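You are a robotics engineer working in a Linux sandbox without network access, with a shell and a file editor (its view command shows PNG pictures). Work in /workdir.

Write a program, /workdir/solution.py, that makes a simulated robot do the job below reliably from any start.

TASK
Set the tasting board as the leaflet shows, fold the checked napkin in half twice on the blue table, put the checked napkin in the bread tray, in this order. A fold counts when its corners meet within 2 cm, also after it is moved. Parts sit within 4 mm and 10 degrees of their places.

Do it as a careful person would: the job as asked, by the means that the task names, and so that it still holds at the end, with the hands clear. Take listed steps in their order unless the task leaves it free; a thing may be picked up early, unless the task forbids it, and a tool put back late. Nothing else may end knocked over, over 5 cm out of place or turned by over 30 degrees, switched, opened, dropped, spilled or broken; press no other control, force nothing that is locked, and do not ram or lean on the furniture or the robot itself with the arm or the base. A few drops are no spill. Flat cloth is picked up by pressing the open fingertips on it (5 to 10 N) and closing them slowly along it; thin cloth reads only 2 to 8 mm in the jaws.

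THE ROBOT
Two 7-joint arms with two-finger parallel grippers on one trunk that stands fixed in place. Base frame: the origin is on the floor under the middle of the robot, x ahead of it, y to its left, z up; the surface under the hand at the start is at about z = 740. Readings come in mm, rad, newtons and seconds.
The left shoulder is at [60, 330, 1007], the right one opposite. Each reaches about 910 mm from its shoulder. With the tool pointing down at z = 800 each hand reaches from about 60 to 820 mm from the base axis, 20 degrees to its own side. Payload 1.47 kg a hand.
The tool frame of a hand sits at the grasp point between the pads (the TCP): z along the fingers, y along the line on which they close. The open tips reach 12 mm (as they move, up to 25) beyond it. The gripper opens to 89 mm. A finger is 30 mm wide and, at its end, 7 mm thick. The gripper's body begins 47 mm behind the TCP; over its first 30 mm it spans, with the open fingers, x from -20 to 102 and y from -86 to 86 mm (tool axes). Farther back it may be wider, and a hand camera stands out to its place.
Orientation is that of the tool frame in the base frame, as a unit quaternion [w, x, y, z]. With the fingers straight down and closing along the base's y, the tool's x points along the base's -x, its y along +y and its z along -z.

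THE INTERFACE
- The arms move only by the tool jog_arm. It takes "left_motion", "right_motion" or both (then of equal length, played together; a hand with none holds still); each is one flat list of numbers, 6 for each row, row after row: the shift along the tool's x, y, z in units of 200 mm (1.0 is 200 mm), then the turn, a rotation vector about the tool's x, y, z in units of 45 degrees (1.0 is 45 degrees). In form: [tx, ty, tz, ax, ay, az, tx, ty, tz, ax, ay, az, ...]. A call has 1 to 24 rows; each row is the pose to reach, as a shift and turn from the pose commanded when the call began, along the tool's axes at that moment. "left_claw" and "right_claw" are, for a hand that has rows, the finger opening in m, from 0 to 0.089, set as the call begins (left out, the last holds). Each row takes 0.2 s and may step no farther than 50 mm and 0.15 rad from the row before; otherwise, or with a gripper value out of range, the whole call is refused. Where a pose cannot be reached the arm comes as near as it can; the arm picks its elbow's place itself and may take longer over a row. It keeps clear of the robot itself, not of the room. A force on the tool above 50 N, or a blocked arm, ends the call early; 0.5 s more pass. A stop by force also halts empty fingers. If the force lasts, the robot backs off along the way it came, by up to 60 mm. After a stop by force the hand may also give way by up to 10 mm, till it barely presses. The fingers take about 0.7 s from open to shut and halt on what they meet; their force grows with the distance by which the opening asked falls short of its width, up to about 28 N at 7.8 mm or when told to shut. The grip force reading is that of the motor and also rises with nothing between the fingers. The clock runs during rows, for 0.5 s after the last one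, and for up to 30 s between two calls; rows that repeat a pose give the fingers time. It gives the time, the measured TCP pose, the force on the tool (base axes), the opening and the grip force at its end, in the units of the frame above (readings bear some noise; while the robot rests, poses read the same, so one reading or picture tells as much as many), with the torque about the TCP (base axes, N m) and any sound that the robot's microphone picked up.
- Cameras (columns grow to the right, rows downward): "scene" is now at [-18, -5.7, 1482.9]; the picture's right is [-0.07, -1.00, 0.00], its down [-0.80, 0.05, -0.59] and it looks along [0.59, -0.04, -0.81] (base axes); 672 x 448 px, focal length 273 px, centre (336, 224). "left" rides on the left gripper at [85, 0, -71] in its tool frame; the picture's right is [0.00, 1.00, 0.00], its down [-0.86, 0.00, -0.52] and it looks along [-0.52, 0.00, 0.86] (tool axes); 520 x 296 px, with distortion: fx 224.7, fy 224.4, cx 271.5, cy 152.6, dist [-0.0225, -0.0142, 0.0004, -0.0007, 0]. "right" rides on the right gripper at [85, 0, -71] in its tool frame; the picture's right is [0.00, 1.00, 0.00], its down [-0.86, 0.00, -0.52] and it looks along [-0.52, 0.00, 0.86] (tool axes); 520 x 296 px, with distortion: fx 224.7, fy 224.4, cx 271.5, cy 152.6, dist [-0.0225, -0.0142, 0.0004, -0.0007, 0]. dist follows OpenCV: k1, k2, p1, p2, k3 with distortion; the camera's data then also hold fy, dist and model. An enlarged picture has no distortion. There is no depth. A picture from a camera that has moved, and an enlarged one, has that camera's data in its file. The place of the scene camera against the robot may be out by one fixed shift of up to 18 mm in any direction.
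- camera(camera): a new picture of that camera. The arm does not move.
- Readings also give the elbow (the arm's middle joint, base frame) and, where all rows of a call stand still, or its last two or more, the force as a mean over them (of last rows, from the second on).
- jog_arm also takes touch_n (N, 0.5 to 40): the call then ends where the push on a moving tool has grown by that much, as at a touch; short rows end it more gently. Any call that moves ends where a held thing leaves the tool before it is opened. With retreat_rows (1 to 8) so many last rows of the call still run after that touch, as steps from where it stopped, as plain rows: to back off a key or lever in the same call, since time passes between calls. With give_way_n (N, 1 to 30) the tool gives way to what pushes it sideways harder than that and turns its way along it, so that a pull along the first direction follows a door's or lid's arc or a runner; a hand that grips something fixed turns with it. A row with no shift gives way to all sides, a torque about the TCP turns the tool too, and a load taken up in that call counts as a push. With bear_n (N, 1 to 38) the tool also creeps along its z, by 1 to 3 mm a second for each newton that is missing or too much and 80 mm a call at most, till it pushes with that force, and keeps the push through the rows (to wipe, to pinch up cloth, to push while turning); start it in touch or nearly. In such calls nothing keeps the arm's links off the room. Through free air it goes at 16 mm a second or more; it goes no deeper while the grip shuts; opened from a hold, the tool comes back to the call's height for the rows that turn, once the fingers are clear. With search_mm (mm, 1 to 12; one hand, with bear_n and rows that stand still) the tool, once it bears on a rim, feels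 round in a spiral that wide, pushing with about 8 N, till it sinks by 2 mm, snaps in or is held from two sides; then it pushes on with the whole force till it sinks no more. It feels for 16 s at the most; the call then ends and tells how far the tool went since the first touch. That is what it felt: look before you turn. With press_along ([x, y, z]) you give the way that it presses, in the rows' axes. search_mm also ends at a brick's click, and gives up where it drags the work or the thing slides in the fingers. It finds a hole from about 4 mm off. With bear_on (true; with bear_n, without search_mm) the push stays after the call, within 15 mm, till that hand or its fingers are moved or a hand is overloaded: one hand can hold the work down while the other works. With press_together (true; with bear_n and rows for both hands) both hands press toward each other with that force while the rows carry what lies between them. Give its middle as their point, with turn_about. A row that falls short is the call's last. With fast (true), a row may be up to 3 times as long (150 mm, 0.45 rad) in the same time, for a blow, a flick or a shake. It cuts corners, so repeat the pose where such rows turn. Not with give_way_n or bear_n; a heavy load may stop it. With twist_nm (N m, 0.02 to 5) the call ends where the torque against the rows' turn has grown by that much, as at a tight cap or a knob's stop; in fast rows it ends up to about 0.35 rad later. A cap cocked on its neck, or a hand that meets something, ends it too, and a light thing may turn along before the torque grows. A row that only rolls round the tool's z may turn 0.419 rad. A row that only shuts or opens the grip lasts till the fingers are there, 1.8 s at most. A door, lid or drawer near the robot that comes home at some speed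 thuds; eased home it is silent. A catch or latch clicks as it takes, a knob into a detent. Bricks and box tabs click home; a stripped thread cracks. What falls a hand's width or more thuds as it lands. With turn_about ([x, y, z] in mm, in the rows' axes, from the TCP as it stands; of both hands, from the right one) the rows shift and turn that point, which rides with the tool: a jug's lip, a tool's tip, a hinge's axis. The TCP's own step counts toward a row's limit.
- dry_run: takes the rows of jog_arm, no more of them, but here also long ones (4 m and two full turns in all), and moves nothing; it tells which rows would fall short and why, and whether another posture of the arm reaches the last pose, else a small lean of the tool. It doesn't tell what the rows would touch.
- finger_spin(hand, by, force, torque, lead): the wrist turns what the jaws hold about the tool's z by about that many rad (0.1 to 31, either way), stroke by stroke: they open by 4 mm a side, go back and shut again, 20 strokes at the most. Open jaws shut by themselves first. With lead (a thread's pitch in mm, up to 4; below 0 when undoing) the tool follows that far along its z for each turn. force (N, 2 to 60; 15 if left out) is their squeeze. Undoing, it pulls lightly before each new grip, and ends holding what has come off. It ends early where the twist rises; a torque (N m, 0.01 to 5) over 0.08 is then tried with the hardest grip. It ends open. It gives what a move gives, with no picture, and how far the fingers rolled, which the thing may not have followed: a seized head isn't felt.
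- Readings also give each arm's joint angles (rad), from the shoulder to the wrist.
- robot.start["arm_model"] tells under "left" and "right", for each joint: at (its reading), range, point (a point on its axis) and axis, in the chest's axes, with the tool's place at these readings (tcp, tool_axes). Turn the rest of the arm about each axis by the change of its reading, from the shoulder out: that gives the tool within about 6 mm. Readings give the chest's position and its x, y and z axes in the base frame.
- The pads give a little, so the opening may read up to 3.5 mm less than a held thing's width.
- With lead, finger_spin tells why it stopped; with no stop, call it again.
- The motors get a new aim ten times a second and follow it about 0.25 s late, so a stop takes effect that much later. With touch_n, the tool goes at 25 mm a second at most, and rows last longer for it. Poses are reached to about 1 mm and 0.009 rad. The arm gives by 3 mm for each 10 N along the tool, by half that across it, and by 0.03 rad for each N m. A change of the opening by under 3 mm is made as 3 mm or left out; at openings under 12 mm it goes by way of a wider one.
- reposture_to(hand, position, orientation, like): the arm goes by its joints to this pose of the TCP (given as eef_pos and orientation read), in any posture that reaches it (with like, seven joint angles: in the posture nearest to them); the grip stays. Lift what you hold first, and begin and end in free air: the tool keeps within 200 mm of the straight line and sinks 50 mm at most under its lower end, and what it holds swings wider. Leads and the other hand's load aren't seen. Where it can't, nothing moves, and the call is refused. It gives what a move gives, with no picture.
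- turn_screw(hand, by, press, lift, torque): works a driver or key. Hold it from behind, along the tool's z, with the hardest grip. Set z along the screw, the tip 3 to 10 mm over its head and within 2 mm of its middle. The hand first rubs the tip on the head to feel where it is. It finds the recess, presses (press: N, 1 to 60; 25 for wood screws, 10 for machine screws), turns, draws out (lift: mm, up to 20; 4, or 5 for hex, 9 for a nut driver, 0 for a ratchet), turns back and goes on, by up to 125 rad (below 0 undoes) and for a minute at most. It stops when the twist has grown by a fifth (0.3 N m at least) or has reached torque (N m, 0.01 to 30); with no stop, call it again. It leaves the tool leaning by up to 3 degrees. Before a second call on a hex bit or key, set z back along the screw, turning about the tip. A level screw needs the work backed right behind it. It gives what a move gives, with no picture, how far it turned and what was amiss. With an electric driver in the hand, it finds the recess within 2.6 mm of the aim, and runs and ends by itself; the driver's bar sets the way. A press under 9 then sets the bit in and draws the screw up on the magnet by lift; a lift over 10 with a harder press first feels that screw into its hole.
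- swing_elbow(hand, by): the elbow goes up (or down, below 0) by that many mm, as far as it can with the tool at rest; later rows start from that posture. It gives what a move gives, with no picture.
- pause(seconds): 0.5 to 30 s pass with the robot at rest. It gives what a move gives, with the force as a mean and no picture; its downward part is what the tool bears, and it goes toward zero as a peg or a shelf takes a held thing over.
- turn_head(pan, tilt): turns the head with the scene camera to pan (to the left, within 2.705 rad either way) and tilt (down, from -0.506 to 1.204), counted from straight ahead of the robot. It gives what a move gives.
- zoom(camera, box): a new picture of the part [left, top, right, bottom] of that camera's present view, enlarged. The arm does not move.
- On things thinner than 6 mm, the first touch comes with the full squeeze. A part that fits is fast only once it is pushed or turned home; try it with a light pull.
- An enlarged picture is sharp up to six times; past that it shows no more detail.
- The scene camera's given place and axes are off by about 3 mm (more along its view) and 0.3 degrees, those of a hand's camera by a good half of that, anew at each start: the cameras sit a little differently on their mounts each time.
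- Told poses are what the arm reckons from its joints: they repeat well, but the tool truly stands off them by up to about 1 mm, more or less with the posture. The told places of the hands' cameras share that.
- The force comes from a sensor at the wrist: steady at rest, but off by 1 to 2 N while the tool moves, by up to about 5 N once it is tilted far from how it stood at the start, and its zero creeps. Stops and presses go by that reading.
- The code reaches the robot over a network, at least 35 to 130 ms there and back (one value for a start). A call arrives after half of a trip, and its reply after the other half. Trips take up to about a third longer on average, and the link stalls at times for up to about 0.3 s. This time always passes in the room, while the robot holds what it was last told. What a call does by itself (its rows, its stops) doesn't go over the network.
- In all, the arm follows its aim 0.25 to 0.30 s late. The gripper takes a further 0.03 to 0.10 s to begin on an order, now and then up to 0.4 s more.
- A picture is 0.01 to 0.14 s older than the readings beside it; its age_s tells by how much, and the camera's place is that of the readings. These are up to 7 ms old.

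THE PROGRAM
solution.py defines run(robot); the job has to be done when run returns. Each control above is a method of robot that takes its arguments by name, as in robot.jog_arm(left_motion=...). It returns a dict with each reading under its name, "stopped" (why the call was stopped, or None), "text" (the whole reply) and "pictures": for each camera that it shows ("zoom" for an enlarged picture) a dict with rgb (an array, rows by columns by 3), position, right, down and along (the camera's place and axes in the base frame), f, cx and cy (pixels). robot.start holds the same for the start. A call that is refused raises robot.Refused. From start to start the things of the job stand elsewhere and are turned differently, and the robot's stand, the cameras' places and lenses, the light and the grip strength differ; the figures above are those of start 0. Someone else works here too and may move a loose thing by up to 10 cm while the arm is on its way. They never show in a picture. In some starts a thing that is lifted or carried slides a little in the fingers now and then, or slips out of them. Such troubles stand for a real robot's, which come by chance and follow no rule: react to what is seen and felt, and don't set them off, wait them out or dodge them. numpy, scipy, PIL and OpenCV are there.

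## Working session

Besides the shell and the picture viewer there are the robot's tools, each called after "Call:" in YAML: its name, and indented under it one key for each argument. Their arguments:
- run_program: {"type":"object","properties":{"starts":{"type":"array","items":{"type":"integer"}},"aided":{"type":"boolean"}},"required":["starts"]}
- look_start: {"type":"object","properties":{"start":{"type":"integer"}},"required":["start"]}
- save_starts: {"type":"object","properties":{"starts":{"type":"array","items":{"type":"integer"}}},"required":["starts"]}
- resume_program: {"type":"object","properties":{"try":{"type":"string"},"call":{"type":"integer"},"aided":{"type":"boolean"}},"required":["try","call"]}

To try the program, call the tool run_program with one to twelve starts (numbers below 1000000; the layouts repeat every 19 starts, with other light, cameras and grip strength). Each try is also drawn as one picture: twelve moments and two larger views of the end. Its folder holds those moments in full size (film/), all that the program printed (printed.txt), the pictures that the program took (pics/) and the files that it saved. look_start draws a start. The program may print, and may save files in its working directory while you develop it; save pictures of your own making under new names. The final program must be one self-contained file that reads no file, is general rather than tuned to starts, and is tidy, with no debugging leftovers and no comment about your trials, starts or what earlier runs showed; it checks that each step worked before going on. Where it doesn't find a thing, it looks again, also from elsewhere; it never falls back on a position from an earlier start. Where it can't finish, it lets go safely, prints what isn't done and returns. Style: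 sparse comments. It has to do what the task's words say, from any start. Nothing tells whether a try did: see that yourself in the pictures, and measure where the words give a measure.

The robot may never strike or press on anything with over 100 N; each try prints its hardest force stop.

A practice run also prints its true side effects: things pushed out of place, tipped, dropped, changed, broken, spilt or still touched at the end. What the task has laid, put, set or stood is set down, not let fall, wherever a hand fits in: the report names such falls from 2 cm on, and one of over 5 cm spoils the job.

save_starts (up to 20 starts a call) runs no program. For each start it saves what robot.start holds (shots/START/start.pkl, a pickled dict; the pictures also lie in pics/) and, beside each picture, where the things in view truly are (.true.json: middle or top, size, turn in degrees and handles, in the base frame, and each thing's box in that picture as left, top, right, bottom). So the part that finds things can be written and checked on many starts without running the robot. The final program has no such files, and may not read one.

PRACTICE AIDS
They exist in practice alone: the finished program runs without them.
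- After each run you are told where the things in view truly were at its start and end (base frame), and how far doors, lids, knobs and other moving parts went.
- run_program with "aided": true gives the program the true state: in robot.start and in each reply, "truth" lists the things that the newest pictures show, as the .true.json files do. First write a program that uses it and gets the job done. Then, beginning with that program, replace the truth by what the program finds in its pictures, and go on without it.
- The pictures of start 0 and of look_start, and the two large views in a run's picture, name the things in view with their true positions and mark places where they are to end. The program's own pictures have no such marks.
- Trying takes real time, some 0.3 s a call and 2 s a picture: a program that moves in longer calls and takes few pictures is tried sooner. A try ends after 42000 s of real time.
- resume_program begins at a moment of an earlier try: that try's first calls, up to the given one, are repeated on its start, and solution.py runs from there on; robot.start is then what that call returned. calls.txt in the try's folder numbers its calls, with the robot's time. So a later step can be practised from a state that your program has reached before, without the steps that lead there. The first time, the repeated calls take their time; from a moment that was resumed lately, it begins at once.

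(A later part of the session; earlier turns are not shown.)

Call:
run_program:
  starts: [262,263,264,265,266,267,268,269,270,271,272,273]

```text
start 262: the program ran to its end; ended at 547 s after 411 calls; force stops 0; side effects: none; picture: runs/195_start262/film.png
truly, at the start (base frame, mm): beer tasting board middle [661.0, -245.0, 751.0], turned -96.0 degrees; tasting glass middle [476.0, -230.0, 784.0], turned 130.0 degrees; wheat beer card middle [370.0, -308.0, 770.0], turned -90.0 degrees; tasting glass middle [460.0, -464.0, 784.0], turned -94.0 degrees; pale beer card middle [370.0, -175.0, 770.0], turned -90.0 degrees; tasting glass middle [503.0, -381.0, 784.0], turned -138.0 degrees; amber beer card middle [370.0, -374.0, 770.0], turned -90.0 degrees; tasting glass middle [366.0, -462.0, 784.0], turned 103.0 degrees; hoppy beer card middle [370.0, -242.0, 770.0], turned -90.0 degrees; checked napkin middle [537.0, 73.0, 741.0], its own corners [[364.0, 270.0, 741.0], [344.0, -92.0, 741.0], [698.0, -112.0, 770.0], [723.0, 243.0, 741.0]], 100% lying open; blue table top [645.0, 70.0, 740.0], turned -90.0 degrees; bread tray top [574.0, 426.0, 745.0], turned -84.0 degrees; bread tray middle [574.0, 426.0, 755.0], turned -84.0 degrees
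truly, at the end (base frame, mm): beer tasting board middle [661.0, -245.0, 751.0], turned -96.0 degrees; tasting glass middle [673.0, -281.0, 793.0], turned 130.0 degrees; wheat beer card middle [630.0, -133.0, 774.0], turned -95.0 degrees; tasting glass middle [680.0, -210.0, 793.0], turned -94.0 degrees; pale beer card middle [622.0, -204.0, 774.0], turned -96.0 degrees; tasting glass middle [666.0, -353.0, 793.0], turned -138.0 degrees; amber beer card middle [616.0, -276.0, 774.0], turned -96.0 degrees; tasting glass middle [687.0, -138.0, 793.0], turned 103.0 degrees; hoppy beer card middle [609.0, -348.0, 774.0], turned -96.0 degrees; checked napkin middle [568.0, 437.0, 748.0], its own corners [[645.0, 335.0, 747.0], [635.0, 336.0, 748.0], [640.0, 341.0, 754.0], [645.0, 343.0, 746.0]], 26% lying open; blue table top [645.0, 70.0, 740.0], turned -90.0 degrees; bread tray top [574.0, 426.0, 745.0], turned -84.0 degrees; bread tray middle [574.0, 426.0, 755.0], turned -84.0 degrees

start 263: the program ran to its end; ended at 534 s after 389 calls; force stops 0; side effects: none; picture: runs/195_start263/film.png
truly, at the start (base frame, mm): beer tasting board middle [588.0, -335.0, 751.0], turned -88.0 degrees; tasting glass middle [470.0, -224.0, 784.0], turned -151.0 degrees; wheat beer card middle [370.0, -358.0, 770.0], turned -90.0 degrees; tasting glass middle [288.0, -329.0, 784.0], turned 54.0 degrees; pale beer card middle [370.0, -225.0, 770.0], turned -90.0 degrees; tasting glass middle [470.0, -486.0, 784.0], turned 116.0 degrees; amber beer card middle [370.0, -424.0, 770.0], turned -90.0 degrees; tasting glass middle [383.0, -516.0, 784.0], turned 156.0 degrees; hoppy beer card middle [370.0, -292.0, 770.0], turned -90.0 degrees; checked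 napkin middle [517.0, 52.0, 740.0], its own corners [[343.0, 249.0, 741.0], [323.0, -113.0, 741.0], [682.0, -139.0, 741.0], [702.0, 224.0, 741.0]], 100% lying open; blue table top [645.0, 20.0, 740.0], turned -90.0 degrees; bread tray top [602.0, 439.0, 745.0], turned -107.0 degrees; leaflet middle [812.0, -335.0, 873.0], turned -90.0 degrees
truly, at the end (base frame, mm): beer tasting board middle [588.0, -335.0, 751.0], turned -88.0 degrees; tasting glass middle [603.0, -298.0, 793.0], turned -150.0 degrees; wheat beer card middle [543.0, -228.0, 774.0], turned -88.0 degrees; tasting glass middle [601.0, -226.0, 793.0], turned 53.0 degrees; pale beer card middle [545.0, -300.0, 774.0], turned -88.0 degrees; tasting glass middle [608.0, -442.0, 793.0], turned 116.0 degrees; amber beer card middle [547.0, -373.0, 774.0], turned -88.0 degrees; tasting glass middle [605.0, -370.0, 793.0], turned 155.0 degrees; hoppy beer card middle [550.0, -444.0, 774.0], turned -88.0 degrees; checked napkin middle [601.0, 448.0, 748.0], its own corners [[618.0, 322.0, 747.0], [619.0, 327.0, 748.0], [626.0, 332.0, 750.0], [622.0, 331.0, 746.0]], 27% lying open; blue table top [645.0, 20.0, 740.0], turned -90.0 degrees; bread tray top [602.0, 439.0, 745.0], turned -107.0 degrees; bread tray middle [602.0, 439.0, 755.0], turned -107.0 degrees; domed lid middle [530.0, 885.0, 748.0], turned -90.0 degrees
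the glass is not where it was; trying again

start 264: the program ran to its end; ended at 607 s after 419 calls; force stops 0; side effects: none; picture: runs/195_start264/film.png
truly, at the start (base frame, mm): beer tasting board middle [696.0, -337.0, 751.0], turned 71.0 degrees; tasting glass middle [493.0, -179.0, 784.0], turned -18.0 degrees; wheat beer card middle [420.0, -358.0, 770.0], turned -90.0 degrees; tasting glass middle [534.0, -323.0, 784.0], turned -154.0 degrees; pale beer card middle [420.0, -225.0, 770.0], turned -90.0 degrees; tasting glass middle [474.0, -523.0, 784.0], turned 129.0 degrees; amber beer card middle [420.0, -424.0, 770.0], turned -90.0 degrees; tasting glass middle [352.0, -210.0, 784.0], turned -144.0 degrees; hoppy beer card middle [420.0, -292.0, 770.0], turned -90.0 degrees; checked napkin middle [563.0, 62.0, 740.0], its own corners [[379.0, 250.0, 741.0], [378.0, -112.0, 741.0], [738.0, -120.0, 741.0], [739.0, 243.0, 741.0]], 100% lying open; blue table top [695.0, 20.0, 740.0], turned -90.0 degrees; bread tray top [591.0, 406.0, 745.0], turned -87.0 degrees
truly, at the end (base frame, mm): beer tasting board middle [696.0, -337.0, 751.0], turned 71.0 degrees; tasting glass middle [717.0, -229.0, 793.0], turned -19.0 degrees; wheat beer card middle [700.0, -453.0, 774.0], turned 71.0 degrees; tasting glass middle [693.0, -297.0, 793.0], turned -155.0 degrees; pale beer card middle [724.0, -385.0, 774.0], turned 71.0 degrees; tasting glass middle [645.0, -432.0, 793.0], turned 129.0 degrees; amber beer card middle [748.0, -317.0, 774.0], turned 71.0 degrees; tasting glass middle [670.0, -365.0, 793.0], turned -144.0 degrees; hoppy beer card middle [769.0, -248.0, 774.0], turned 71.0 degrees; checked napkin middle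 [590.0, 414.0, 748.0], its own corners [[655.0, 306.0, 747.0], [656.0, 312.0, 748.0], [660.0, 319.0, 753.0], [658.0, 314.0, 746.0]], 26% lying open; blue table top [695.0, 20.0, 740.0], turned -90.0 degrees; bread tray top [591.0, 406.0, 745.0], turned -87.0 degrees; bread tray middle [591.0, 406.0, 755.0], turned -87.0 degrees
the glass is not where it was; trying again

start 265: the program ran to its end; ended at 516 s after 383 calls; force stops 0; side effects: none; picture: runs/195_start265/film.png
truly, at the start (base frame, mm): beer tasting board middle [626.0, -311.0, 751.0], turned -85.0 degrees; tasting glass middle [494.0, -225.0, 784.0], turned 0.0 degrees; wheat beer card middle [370.0, -358.0, 770.0], turned -90.0 degrees; tasting glass middle [292.0, -270.0, 784.0], turned 32.0 degrees; pale beer card middle [370.0, -225.0, 770.0], turned -90.0 degrees; tasting glass middle [502.0, -345.0, 784.0], turned 157.0 degrees; amber beer card middle [370.0, -424.0, 770.0], turned -90.0 degrees; tasting glass middle [429.0, -526.0, 784.0], turned 22.0 degrees; hoppy beer card middle [370.0, -292.0, 770.0], turned -90.0 degrees; checked napkin middle [563.0, 48.0, 741.0], its own corners [[376.0, 233.0, 741.0], [381.0, -130.0, 741.0], [733.0, -127.0, 760.0], [735.0, 232.0, 741.0]], 100% lying open; blue table top [645.0, 20.0, 740.0], turned -90.0 degrees; bread tray top [642.0, 448.0, 745.0], turned -93.0 degrees; leaflet middle [841.0, -298.0, 873.0], turned -84.0 degrees
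truly, at the end (base frame, mm): beer tasting board middle [626.0, -311.0, 751.0], turned -85.0 degrees; tasting glass middle [632.0, -201.0, 793.0], turned 0.0 degrees; wheat beer card middle [575.0, -206.0, 774.0], turned -85.0 degrees; tasting glass middle [639.0, -273.0, 793.0], turned 30.0 degrees; pale beer card middle [581.0, -278.0, 774.0], turned -85.0 degrees; tasting glass middle [646.0, -346.0, 793.0], turned 157.0 degrees; amber beer card middle [588.0, -351.0, 774.0], turned -85.0 degrees; tasting glass middle [651.0, -416.0, 793.0], turned 21.0 degrees; hoppy beer card middle [596.0, -422.0, 774.0], turned -85.0 degrees; checked napkin middle [630.0, 454.0, 749.0], its own corners [[676.0, 332.0, 747.0], [669.0, 343.0, 748.0], [673.0, 346.0, 752.0], [681.0, 343.0, 746.0]], 26% lying open; blue table top [645.0, 20.0, 740.0], turned -90.0 degrees; bread tray top [642.0, 448.0, 745.0], turned -93.0 degrees; domed lid middle [530.0, 885.0, 748.0], turned -90.0 degrees

start 266: the program ran to its end; ended at 809 s after 569 calls; force stops 2, the hardest at 68 N; side effects: none; picture: runs/195_start266/film.png
truly, at the start (base frame, mm): beer tasting board middle [652.0, -414.0, 751.0], turned -76.0 degrees; tasting glass middle [509.0, -237.0, 784.0], turned 14.0 degrees; wheat beer card middle [370.0, -408.0, 770.0], turned -90.0 degrees; tasting glass middle [485.0, -345.0, 784.0], turned -122.0 degrees; pale beer card middle [370.0, -275.0, 770.0], turned -90.0 degrees; tasting glass middle [328.0, -417.0, 784.0], turned -3.0 degrees; amber beer card middle [370.0, -474.0, 770.0], turned -90.0 degrees; tasting glass middle [508.0, -478.0, 784.0], turned 24.0 degrees; hoppy beer card middle [370.0, -342.0, 770.0], turned -90.0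 degrees; checked napkin middle [516.0, 5.0, 740.0], its own corners [[325.0, 186.0, 741.0], [338.0, -176.0, 741.0], [698.0, -170.0, 741.0], [685.0, 193.0, 741.0]], 100% lying open; blue table top [645.0, -30.0, 740.0], turned -90.0 degrees; bread tray top [602.0, 366.0, 745.0], turned -98.0 degrees; bread tray middle [602.0, 366.0, 755.0], turned -98.0 degrees
truly, at the end (base frame, mm): beer tasting board middle [652.0, -414.0, 751.0], turned -76.0 degrees; tasting glass middle [642.0, -305.0, 793.0], turned 13.0 degrees; wheat beer card middle [586.0, -319.0, 774.0], turned -76.0 degrees; tasting glass middle [660.0, -375.0, 793.0], turned -122.0 degrees; pale beer card middle [603.0, -390.0, 774.0], turned -76.0 degrees; tasting glass middle [694.0, -515.0, 793.0], turned 97.0 degrees; amber beer card middle [620.0, -460.0, 774.0], turned -76.0 degrees; tasting glass middle [676.0, -446.0, 793.0], turned 24.0 degrees; hoppy beer card middle [637.0, -529.0, 774.0], turned -76.0 degrees; checked napkin middle [596.0, 376.0, 748.0], its own corners [[644.0, 258.0, 747.0], [638.0, 263.0, 748.0], [642.0, 268.0, 754.0], [645.0, 265.0, 746.0]], 27% lying open; blue table top [645.0, -30.0, 740.0], turned -90.0 degrees; bread tray top [602.0, 366.0, 745.0], turned -98.0 degrees; domed lid middle [530.0, 835.0, 748.0], turned -90.0 degrees
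an arm was stopped: stopped in row 7 (right hand): the held thing left the tool; the commanded pose is now the measured one; trying again
an arm was stopped: stopped in row 5 (right hand): the held thing left the tool; the commanded pose is now the measured one; trying again
an arm was stopped: stopped in row 3 (right hand): the force on the tool passed its limit at 58 N (the readings are from after the stop); the commanded pose is now the measured one; trying again
an arm was stopped: stopped in row 5 (right hand): the force on the tool passed its limit at 68 N (the readings are from after the stop); the commanded pose is now the measured one; trying again

start 267: the program ran to its end; ended at 505 s after 378 calls; force stops 0; side effects: none; picture: runs/195_start267/film.png
truly, at the start (base frame, mm): beer tasting board middle [581.0, -243.0, 751.0], turned -89.0 degrees; tasting glass middle [434.0, -136.0, 784.0], turned -58.0 degrees; wheat beer card middle [270.0, -308.0, 770.0], turned -90.0 degrees; tasting glass middle [343.0, -161.0, 784.0], turned 49.0 degrees; pale beer card middle [270.0, -176.0, 770.0], turned -90.0 degrees; tasting glass middle [436.0, -263.0, 784.0], turned 97.0 degrees; amber beer card middle [270.0, -374.0, 770.0], turned -90.0 degrees; tasting glass middle [471.0, -399.0, 784.0], turned -46.0 degrees; hoppy beer card middle [270.0, -242.0, 770.0], turned -90.0 degrees; checked napkin middle [396.0, 107.0, 740.0], its own corners [[216.0, 299.0, 741.0], [207.0, -63.0, 741.0], [567.0, -79.0, 741.0], [576.0, 284.0, 741.0]], 100% lying open; blue table top [545.0, 70.0, 740.0], turned -90.0 degrees; bread tray top [434.0, 472.0, 745.0], turned -92.0 degrees; leaflet middle [784.0, -199.0, 873.0], turned -92.0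 degrees
truly, at the end (base frame, mm): beer tasting board middle [581.0, -243.0, 751.0], turned -89.0 degrees; tasting glass middle [595.0, -134.0, 793.0], turned -58.0 degrees; wheat beer card middle [537.0, -136.0, 774.0], turned -89.0 degrees; tasting glass middle [596.0, -207.0, 793.0], turned 48.0 degrees; pale beer card middle [538.0, -209.0, 774.0], turned -89.0 degrees; tasting glass middle [598.0, -279.0, 793.0], turned 98.0 degrees; amber beer card middle [540.0, -281.0, 774.0], turned -89.0 degrees; tasting glass middle [600.0, -351.0, 793.0], turned -46.0 degrees; hoppy beer card middle [542.0, -352.0, 774.0], turned -89.0 degrees; checked napkin middle [432.0, 479.0, 748.0], its own corners [[482.0, 362.0, 747.0], [474.0, 365.0, 748.0], [478.0, 370.0, 753.0], [483.0, 371.0, 746.0]], 27% lying open; blue table top [545.0, 70.0, 740.0], turned -90.0 degrees; bread tray top [434.0, 472.0, 745.0], turned -92.0 degrees; bread tray middle [434.0, 472.0, 755.0], turned -92.0 degrees

start 268: the program ran to its end; ended at 581 s after 404 calls; force stops 0; side effects: none; picture: runs/195_start268/film.png
truly, at the start (base frame, mm): beer tasting board middle [658.0, -468.0, 751.0], turned -83.0 degrees; tasting glass middle [503.0, -350.0, 784.0], turned -160.0 degrees; wheat beer card middle [370.0, -458.0, 770.0], turned -90.0 degrees; tasting glass middle [437.0, -478.0, 784.0], turned 7.0 degrees; pale beer card middle [370.0, -326.0, 770.0], turned -90.0 degrees; tasting glass middle [297.0, -544.0, 784.0], turned 68.0 degrees; amber beer card middle [370.0, -524.0, 770.0], turned -90.0 degrees; tasting glass middle [490.0, -584.0, 784.0], turned -143.0 degrees; hoppy beer card middle [370.0, -392.0, 770.0], turned -90.0 degrees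; checked napkin middle [557.0, -44.0, 740.0], its own corners [[376.0, 147.0, 741.0], [369.0, -215.0, 741.0], [729.0, -229.0, 741.0], [735.0, 134.0, 742.0]], 100% lying open; blue table top [645.0, -80.0, 740.0], turned -90.0 degrees; bread tray top [636.0, 301.0, 745.0], turned -116.0 degrees
truly, at the end (base frame, mm): beer tasting board middle [658.0, -468.0, 751.0], turned -83.0 degrees; tasting glass middle [670.0, -429.0, 793.0], turned -159.0 degrees; wheat beer card middle [604.0, -365.0, 774.0], turned -83.0 degrees; tasting glass middle [679.0, -500.0, 793.0], turned 8.0 degrees; pale beer card middle [612.0, -436.0, 774.0], turned -83.0 degrees; tasting glass middle [662.0, -360.0, 793.0], turned 69.0 degrees; amber beer card middle [621.0, -509.0, 774.0], turned -83.0 degrees; tasting glass middle [687.0, -573.0, 793.0], turned -142.0 degrees; hoppy beer card middle [629.0, -580.0, 774.0], turned -83.0 degrees; checked napkin middle [642.0, 303.0, 748.0], its own corners [[646.0, 176.0, 747.0], [644.0, 182.0, 748.0], [651.0, 185.0, 754.0], [649.0, 182.0, 746.0]], 27% lying open; blue table top [645.0, -80.0, 740.0], turned -90.0 degrees; bread tray top [636.0, 301.0, 745.0], turned -116.0 degrees; domed lid middle [530.0, 785.0, 748.0], turned -90.0 degrees; strawberry tiramisu cup middle [530.0, 875.0, 770.0], turned -50.0 degrees
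the glass is not where it was; trying again

start 269: the program ran to its end; ended at 573 s after 385 calls; force stops 0; side effects: none; picture: runs/195_start269/film.png
truly, at the start (base frame, mm): beer tasting board middle [560.0, -363.0, 751.0], turned 84.0 degrees; tasting glass middle [421.0, -231.0, 784.0], turned -117.0 degrees; wheat beer card middle [320.0, -408.0, 770.0], turned -90.0 degrees; tasting glass middle [411.0, -433.0, 784.0], turned 49.0 degrees; pale beer card middle [320.0, -276.0, 770.0], turned -90.0 degrees; tasting glass middle [495.0, -581.0, 784.0], turned -148.0 degrees; amber beer card middle [320.0, -474.0, 770.0], turned -90.0 degrees; tasting glass middle [243.0, -188.0, 784.0], turned 128.0 degrees; hoppy beer card middle [320.0, -342.0, 770.0], turned -90.0 degrees; checked napkin middle [515.0, -3.0, 740.0], its own corners [[330.0, 184.0, 741.0], [331.0, -179.0, 741.0], [691.0, -184.0, 741.0], [690.0, 179.0, 741.0]], 100% lying open; blue table top [595.0, -30.0, 740.0], turned -90.0 degrees; bread tray top [434.0, 385.0, 745.0], turned -77.0 degrees
truly, at the end (base frame, mm): beer tasting board middle [560.0, -363.0, 751.0], turned 84.0 degrees; tasting glass middle [556.0, -252.0, 793.0], turned -117.0 degrees; wheat beer card middle [591.0, -474.0, 774.0], turned 84.0 degrees; tasting glass middle [541.0, -396.0, 793.0], turned 50.0 degrees; pale beer card middle [598.0, -403.0, 774.0], turned 84.0 degrees; tasting glass middle [533.0, -468.0, 793.0], turned -148.0 degrees; amber beer card middle [606.0, -330.0, 774.0], turned 84.0 degrees; tasting glass middle [547.0, -324.0, 793.0], turned 128.0 degrees; hoppy beer card middle [613.0, -259.0, 774.0], turned 84.0 degrees; checked napkin middle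 [430.0, 393.0, 748.0], its own corners [[515.0, 299.0, 747.0], [510.0, 302.0, 748.0], [513.0, 309.0, 751.0], [514.0, 306.0, 746.0]], 26% lying open; blue table top [595.0, -30.0, 740.0], turned -90.0 degrees; bread tray top [434.0, 385.0, 745.0], turned -77.0 degrees; bread tray middle [434.0, 385.0, 755.0], turned -77.0 degrees; domed lid middle [480.0, 835.0, 748.0], turned -90.0 degrees; domed lid middle [570.0, 835.0, 748.0], turned -90.0 degrees

start 270: the program ran to its end; ended at 520 s after 386 calls; force stops 0; side effects: none; picture: runs/195_start270/film.png
truly, at the start (base frame, mm): beer tasting board middle [598.0, -326.0, 751.0], turned -107.0 degrees; tasting glass middle [364.0, -201.0, 784.0], turned -99.0 degrees; wheat beer card middle [320.0, -358.0, 770.0], turned -90.0 degrees; tasting glass middle [454.0, -188.0, 784.0], turned -111.0 degrees; pale beer card middle [320.0, -226.0, 770.0], turned -90.0 degrees; tasting glass middle [405.0, -361.0, 784.0], turned 149.0 degrees; amber beer card middle [320.0, -424.0, 770.0], turned -90.0 degrees; tasting glass middle [523.0, -531.0, 784.0], turned 93.0 degrees; hoppy beer card middle [320.0, -292.0, 770.0], turned -90.0 degrees; checked napkin middle [475.0, 45.0, 740.0], its own corners [[291.0, 234.0, 741.0], [289.0, -129.0, 741.0], [650.0, -138.0, 741.0], [651.0, 226.0, 741.0]], 100% lying open; blue table top [595.0, 20.0, 740.0], turned -90.0 degrees; bread tray top [501.0, 437.0, 745.0], turned -75.0 degrees
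truly, at the end (base frame, mm): beer tasting board middle [599.0, -326.0, 751.0], turned -107.0 degrees; tasting glass middle [625.0, -295.0, 793.0], turned -59.0 degrees; wheat beer card middle [589.0, -211.0, 774.0], turned -107.0 degrees; tasting glass middle [647.0, -226.0, 793.0], turned -112.0 degrees; pale beer card middle [569.0, -279.0, 774.0], turned -107.0 degrees; tasting glass middle [604.0, -364.0, 793.0], turned 149.0 degrees; amber beer card middle [548.0, -347.0, 774.0], turned -107.0 degrees; tasting glass middle [584.0, -434.0, 793.0], turned 92.0 degrees; hoppy beer card middle [527.0, -416.0, 774.0], turned -107.0 degrees; checked napkin middle [500.0, 443.0, 748.0], its own corners [[587.0, 350.0, 747.0], [585.0, 354.0, 748.0], [590.0, 365.0, 753.0], [585.0, 363.0, 746.0]], 26% lying open; blue table top [595.0, 20.0, 740.0], turned -90.0 degrees; bread tray top [501.0, 437.0, 745.0], turned -75.0 degrees; bread tray middle [501.0, 437.0, 755.0], turned -75.0 degrees; domed lid middle [480.0, 885.0, 748.0], turned -90.0 degrees

start 271: the program ran to its end; ended at 534 s after 390 calls; force stops 0; side effects: none; picture: runs/195_start271/film.png
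truly, at the start (base frame, mm): beer tasting board middle [687.0, -381.0, 751.0], turned -92.0 degrees; tasting glass middle [538.0, -322.0, 784.0], turned -2.0 degrees; wheat beer card middle [370.0, -408.0, 770.0], turned -90.0 degrees; tasting glass middle [393.0, -593.0, 784.0], turned -136.0 degrees; pale beer card middle [370.0, -275.0, 770.0], turned -90.0 degrees; tasting glass middle [430.0, -224.0, 784.0], turned 31.0 degrees; amber beer card middle [370.0, -474.0, 770.0], turned -90.0 degrees; tasting glass middle [450.0, -400.0, 784.0], turned -139.0 degrees; hoppy beer card middle [370.0, -342.0, 770.0], turned -90.0 degrees; checked napkin middle [525.0, -5.0, 740.0], its own corners [[341.0, 184.0, 741.0], [340.0, -179.0, 741.0], [700.0, -188.0, 741.0], [701.0, 176.0, 741.0]], 100% lying open; blue table top [645.0, -30.0, 740.0], turned -90.0 degrees; bread tray top [602.0, 342.0, 745.0], turned -102.0 degrees
truly, at the end (base frame, mm): beer tasting board middle [687.0, -381.0, 751.0], turned -92.0 degrees; tasting glass middle [704.0, -346.0, 793.0], turned -2.0 degrees; wheat beer card middle [649.0, -272.0, 774.0], turned -92.0 degrees; tasting glass middle [699.0, -490.0, 793.0], turned -136.0 degrees; pale beer card middle [646.0, -343.0, 774.0], turned -92.0 degrees; tasting glass middle [707.0, -273.0, 793.0], turned 31.0 degrees; amber beer card middle [644.0, -416.0, 774.0], turned -92.0 degrees; tasting glass middle [702.0, -417.0, 793.0], turned -139.0 degrees; hoppy beer card middle [641.0, -487.0, 774.0], turned -92.0 degrees; checked napkin middle [601.0, 348.0, 748.0], its own corners [[622.0, 222.0, 747.0], [625.0, 230.0, 748.0], [629.0, 233.0, 753.0], [629.0, 231.0, 746.0]], 27% lying open; blue table top [645.0, -30.0, 740.0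], turned -90.0 degrees; bread tray top [602.0, 342.0, 745.0], turned -102.0 degrees; domed lid middle [530.0, 835.0, 748.0], turned -90.0 degrees

start 272: the program ran to its end; ended at 796 s after 541 calls; force stops 0; side effects: none; picture: runs/195_start272/film.png
truly, at the start (base frame, mm): beer tasting board middle [534.0, -565.0, 751.0], turned -7.0 degrees; tasting glass middle [562.0, -429.0, 784.0], turned 4.0 degrees; wheat beer card middle [320.0, -458.0, 770.0], turned -90.0 degrees; tasting glass middle [243.0, -266.0, 784.0], turned -96.0 degrees; pale beer card middle [320.0, -326.0, 770.0], turned -90.0 degrees; tasting glass middle [271.0, -534.0, 784.0], turned 89.0 degrees; amber beer card middle [320.0, -524.0, 770.0], turned -90.0 degrees; tasting glass middle [387.0, -284.0, 784.0], turned -137.0 degrees; hoppy beer card middle [320.0, -392.0, 770.0], turned -90.0 degrees; checked napkin middle [438.0, -51.0, 740.0], its own corners [[256.0, 139.0, 741.0], [251.0, -224.0, 741.0], [611.0, -235.0, 741.0], [616.0, 128.0, 741.0]], 100% lying open; blue table top [595.0, -80.0, 740.0], turned -90.0 degrees; bread tray top [493.0, 343.0, 745.0], turned -83.0 degrees
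truly, at the end (base frame, mm): beer tasting board middle [488.0, -485.0, 751.0], turned -10.0 degrees; tasting glass middle [526.0, -478.0, 793.0], turned 3.0 degrees; wheat beer card middle [374.0, -504.0, 774.0], turned -10.0 degrees; tasting glass middle [596.0, -490.0, 793.0], turned -93.0 degrees; pale beer card middle [660.0, -180.0, 741.0], turned 175.0 degrees; tasting glass middle [384.0, -450.0, 793.0], turned 173.0 degrees; amber beer card middle [320.0, -524.0, 770.0], turned -90.0 degrees; tasting glass middle [312.0, -197.0, 765.0], turned 165.0 degrees; hoppy beer card middle [320.0, -392.0, 770.0], turned -90.0 degrees; checked napkin middle [438.0, -51.0, 740.0], its own corners [[256.0, 139.0, 741.0], [251.0, -224.0, 741.0], [611.0, -235.0, 741.0], [616.0, 128.0, 741.0]], 100% lying open; blue table top [595.0, -80.0, 740.0], turned -90.0 degrees; bread tray top [493.0, 343.0, 745.0], turned -83.0 degrees; domed lid middle [480.0, 785.0, 748.0], turned -90.0 degrees; strawberry tiramisu cup middle [480.0, 875.0, 770.0], turned -50.0 degrees; bread tray middle [493.0, 343.0, 755.0], turned -83.0 degrees; domed lid middle [570.0, 785.0, 748.0], turned -90.0 degrees
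an arm was stopped: stopped in row 16 (right hand): the held thing left the tool; the commanded pose is now the measured one; trying again
the yellow card is not where it was; trying again
the yellow card is not where it was; trying again
an arm was stopped: stopped in row 16 (right hand): the held thing left the tool; the commanded pose is now the measured one; trying again
Stopped: an arm does not reach its goal. Not done: set the tasting board, fold the napkin, put the napkin in the tray.

start 273: the program ran to its end; ended at 550 s after 379 calls; force stops 0; side effects: none; picture: runs/195_start273/film.png
truly, at the start (base frame, mm): beer tasting board middle [686.0, -250.0, 751.0], turned -87.0 degrees; tasting glass middle [541.0, -137.0, 784.0], turned 119.0 degrees; wheat beer card middle [370.0, -308.0, 770.0], turned -90.0 degrees; tasting glass middle [467.0, -220.0, 784.0], turned 8.0 degrees; pale beer card middle [370.0, -175.0, 770.0], turned -90.0 degrees; tasting glass middle [556.0, -398.0, 784.0], turned 128.0 degrees; amber beer card middle [370.0, -374.0, 770.0], turned -90.0 degrees; tasting glass middle [412.0, -475.0, 784.0], turned 50.0 degrees; hoppy beer card middle [370.0, -242.0, 770.0], turned -90.0 degrees; checked napkin middle [555.0, 101.0, 740.0], its own corners [[361.0, 279.0, 741.0], [380.0, -83.0, 741.0], [740.0, -71.0, 741.0], [720.0, 292.0, 741.0]], 100% lying open; blue table top [645.0, 70.0, 740.0], turned -90.0 degrees; bread tray top [496.0, 450.0, 745.0], turned -105.0 degrees
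truly, at the end (base frame, mm): beer tasting board middle [686.0, -250.0, 751.0], turned -87.0 degrees; tasting glass middle [696.0, -140.0, 793.0], turned 118.0 degrees; wheat beer card middle [638.0, -144.0, 774.0], turned -87.0 degrees; tasting glass middle [700.0, -211.0, 793.0], turned 7.0 degrees; pale beer card middle [642.0, -216.0, 774.0], turned -87.0 degrees; tasting glass middle [708.0, -356.0, 793.0], turned 128.0 degrees; amber beer card middle [646.0, -288.0, 774.0], turned -87.0 degrees; tasting glass middle [704.0, -283.0, 793.0], turned 49.0 degrees; hoppy beer card middle [650.0, -359.0, 774.0], turned -87.0 degrees; checked napkin middle [490.0, 460.0, 748.0], its own corners [[516.0, 335.0, 747.0], [517.0, 341.0, 748.0], [522.0, 347.0, 753.0], [519.0, 344.0, 746.0]], 27% lying open; blue table top [645.0, 70.0, 740.0], turned -90.0 degrees; bread tray top [496.0, 450.0, 745.0], turned -105.0 degrees; bread tray middle [496.0, 450.0, 755.0], turned -105.0 degrees
```

```bash
cd /workdir && cat dev/score.py && head -c 900 /tmp/r192
```

```text
import numpy as np,sys
def spread(C): C=np.array(C,float); return round(max(np.linalg.norm(p-q) for p in C for q in C),1)
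def board(b,a,G,K):
    a=np.radians(a); al=np.array([np.cos(a),np.sin(a)]); fr=np.array([al[1],-al[0]]); U=(-108,-36,36,108)
    W=[np.array(b)+u*al-16*fr for u in U]; S=[np.array(b)+u*al+40*fr for u in U]
    return [round(min(np.linalg.norm(w-g) for g in G),1) for w in W],[round(np.linalg.norm(s-k),1) for s,k in zip(S,K)]
for n,(b,a,G,K,C) in eval(open(sys.argv[1]).read()).items():
    g,k=board(b,a,G,K); print(n,'napkin',spread(C),'glass',max(g),'card',max(k))
{250:([560,-363],84,[[555,-253],[540,-397],[533,-468],[548,-324]],[[588,-474],[598,-403],[605,-331],[613,-259]],[[501,286,747],[496,291,748],[502,299,750],[499,294,746]]),
251:([598,-326],-107,[[624,-298],[645,-227],[603,-366],[582,-433]],[[589,-211],[568,-280],[548,-348],[527,-417]],[[571,345,747],[570,348,748],[577,355,756],[569,358,746]]),
252:([687,-382],-92,[[705,-345],[700,-490],[708,-274],[703,-418]],[[649,-271],[646,-344],[644,-416],[641,-488]],[[634,225,747],[627,230,749],[635,237,753],[638,234,746]]),
254:([686,-249],-87,[[696,-139],[701,-211],[709,-356],[704,-284]],[[638,-144],[643,-215],[646,-288],[650,-360]],[[505,338,747],[509,343,748],[510,344,753],[509,345,746]]),
255:([628,-309],-86,[[642,-271],[652,-414],[647,-343],[637,-199]],[[578,-204],[584,-275],[589,-347],[594,-420]],[[642,310,747],[640,318,748],[645,322,753],[644,321,746]]),
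256:([585,-340],85,[[578,-230],[572,-30
```

```bash
cd /workdir && cat > /tmp/r195 <<'E'
{262:([661,-245],-96,[[673,-281],[680,-210],[666,-353],[687,-138]],[[630,-133],[622,-204],[616,-276],[609,-348]],[[645,335,747],[635,336,748],[640,341,754],[645,343,746]]),
263:([588,-335],-88,[[603,-298],[601,-226],[608,-442],[605,-370]],[[543,-228],[545,-300],[547,-373],[550,-444]],[[618,322,747],[619,327,748],[626,332,750],[622,331,746]]),
264:([696,-337],71,[[717,-229],[693,-297],[645,-432],[670,-365]],[[700,-453],[724,-385],[748,-317],[769,-248]],[[655,306,747],[656,312,748],[660,319,753],[658,314,746]]),
265:([626,-311],-85,[[632,-201],[639,-273],[646,-346],[651,-416]],[[575,-206],[581,-278],[588,-351],[596,-422]],[[676,332,747],[669,343,748],[673,346,752],[681,343,746]]),
266:([652,-414],-76,[[642,-305],[660,-375],[694,-515],[676,-446]],[[586,-319],[603,-390],[620,-460],[637,-529]],[[644,258,747],[638,263,748],[642,268,754],[645,265,746]]),
267:([581,-243],-89,[[595,-134],[596,-207],[598,-279],[600,-351]],[[537,-136],[538,-209],[540,-281],[542,-352]],[[482,362,747],[474,365,748],[478,370,753],[483,371,746]]),
268:([658,-468],-83,[[670,-429],[679,-500],[662,-360],[687,-573]],[[604,-365],[612,-436],[621,-509],[629,-580]],[[646,176,747],[644,182,748],[651,185,754],[649,182,746]]),
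269:([560,-363],84,[[556,-252],[541,-396],[533,-468],[547,-324]],[[591,-474],[598,-403],[606,-330],[613,-259]],[[515,299,747],[510,302,748],[513,309,751],[514,306,746]]),
270:([599,-326],-107,[[625,-295],[647,-226],[604,-364],[584,-434]],[[589,-211],[569,-279],[548,-347],[527,-416]],[[587,350,747],[585,354,748],[590,365,753],[585,363,746]]),
271:([687,-381],-92,[[704,-346],[699,-490],[707,-273],[702,-417]],[[649,-272],[646,-343],[644,-416],[641,-487]],[[622,222,747],[625,230,748],[629,233,753],[629,231,746]]),
273:([686,-250],-87,[[696,-140],[700,-211],[708,-356],[704,-283]],[[638,-144],[642,-216],[646,-288],[650,-359]],[[516,335,747],[517,341,748],[522,347,753],[519,344,746]])}
E
python dev/score.py /tmp/r195; ls runs/195_start272 runs/195_start272/pics | head -150
```

```text
262 napkin 12.4 glass 1.7 card 3.2
263 napkin 13.2 glass 0.9 card 2.4
264 napkin 15.2 glass 2.0 card 2.7
265 napkin 15.2 glass 1.2 card 2.1
266 napkin 12.4 glass 1.2 card 2.4
267 napkin 11.0 glass 1.2 card 2.7
268 napkin 12.4 glass 1.9 card 2.5
269 napkin 11.0 glass 2.0 card 2.8
270 napkin 16.4 glass 1.8 card 3.3
271 napkin 14.4 glass 0.7 card 2.4
273 napkin 14.7 glass 2.2 card 2.4
runs/195_start272:
calls.txt
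film
film.png
pics
printed.txt
solution.py

runs/195_start272/pics:
000_left.json
000_left.png
000_right.json
000_right.png
000_scene.json
000_scene.png
007_zoom.json
007_zoom.png
008_zoom.json
008_zoom.png
009_zoom.json
009_zoom.png
010_zoom.json
010_zoom.png
015_right.json
015_right.png
017_right.json
017_right.png
019_zoom.json
019_zoom.png
020_zoom.json
020_zoom.png
021_zoom.json
021_zoom.png
022_zoom.json
022_zoom.png
027_zoom.json
027_zoom.png
032_right.json
032_right.png
036_right.json
036_right.png
040_right.json
040_right.png
051_zoom.json
051_zoom.png
055_zoom.json
055_zoom.png
056_zoom.json
056_zoom.png
057_zoom.json
057_zoom.png
058_zoom.json
058_zoom.png
063_zoom.json
063_zoom.png
068_right.json
068_right.png
071_right.json
071_right.png
075_right.json
075_right.png
086_zoom.json
086_zoom.png
089_zoom.json
089_zoom.png
090_zoom.json
090_zoom.png
091_zoom.json
091_zoom.png
092_zoom.json
092_zoom.png
097_zoom.json
097_zoom.png
102_right.json
102_right.png
105_right.json
105_right.png
109_right.json
109_right.png
119_zoom.json
119_zoom.png
123_zoom.json
123_zoom.png
124_zoom.json
124_zoom.png
125_zoom.json
125_zoom.png
126_zoom.json
126_zoom.png
131_zoom.json
131_zoom.png
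135_right.json
135_right.png
140_right.json
140_right.png
144_right.json
144_right.png
178_zoom.json
178_zoom.png
181_zoom.json
181_zoom.png
182_zoom.json
182_zoom.png
183_zoom.json
183_zoom.png
184_zoom.json
184_zoom.png
190_zoom.json
190_zoom.png
192_zoom.json
192_zoom.png
202_right.json
202_right.png
209_zoom.json
209_zoom.png
222_zoom.json
222_zoom.png
226_zoom.json
226_zoom.png
227_zoom.json
227_zoom.png
228_zoom.json
228_zoom.png
229_zoom.json
229_zoom.png
234_zoom.json
234_zoom.png
236_zoom.json
236_zoom.png
250_right.json
250_right.png
260_zoom.json
260_zoom.png
348_zoom.json
348_zoom.png
349_zoom.json
349_zoom.png
350_zoom.json
350_zoom.png
351_zoom.json
351_zoom.png
356_zoom.json
356_zoom.png
359_right.json
359_right.png
364_zoom.json
364_zoom.png
366_zoom.json
366_zoom.png
370_zoom.json
```

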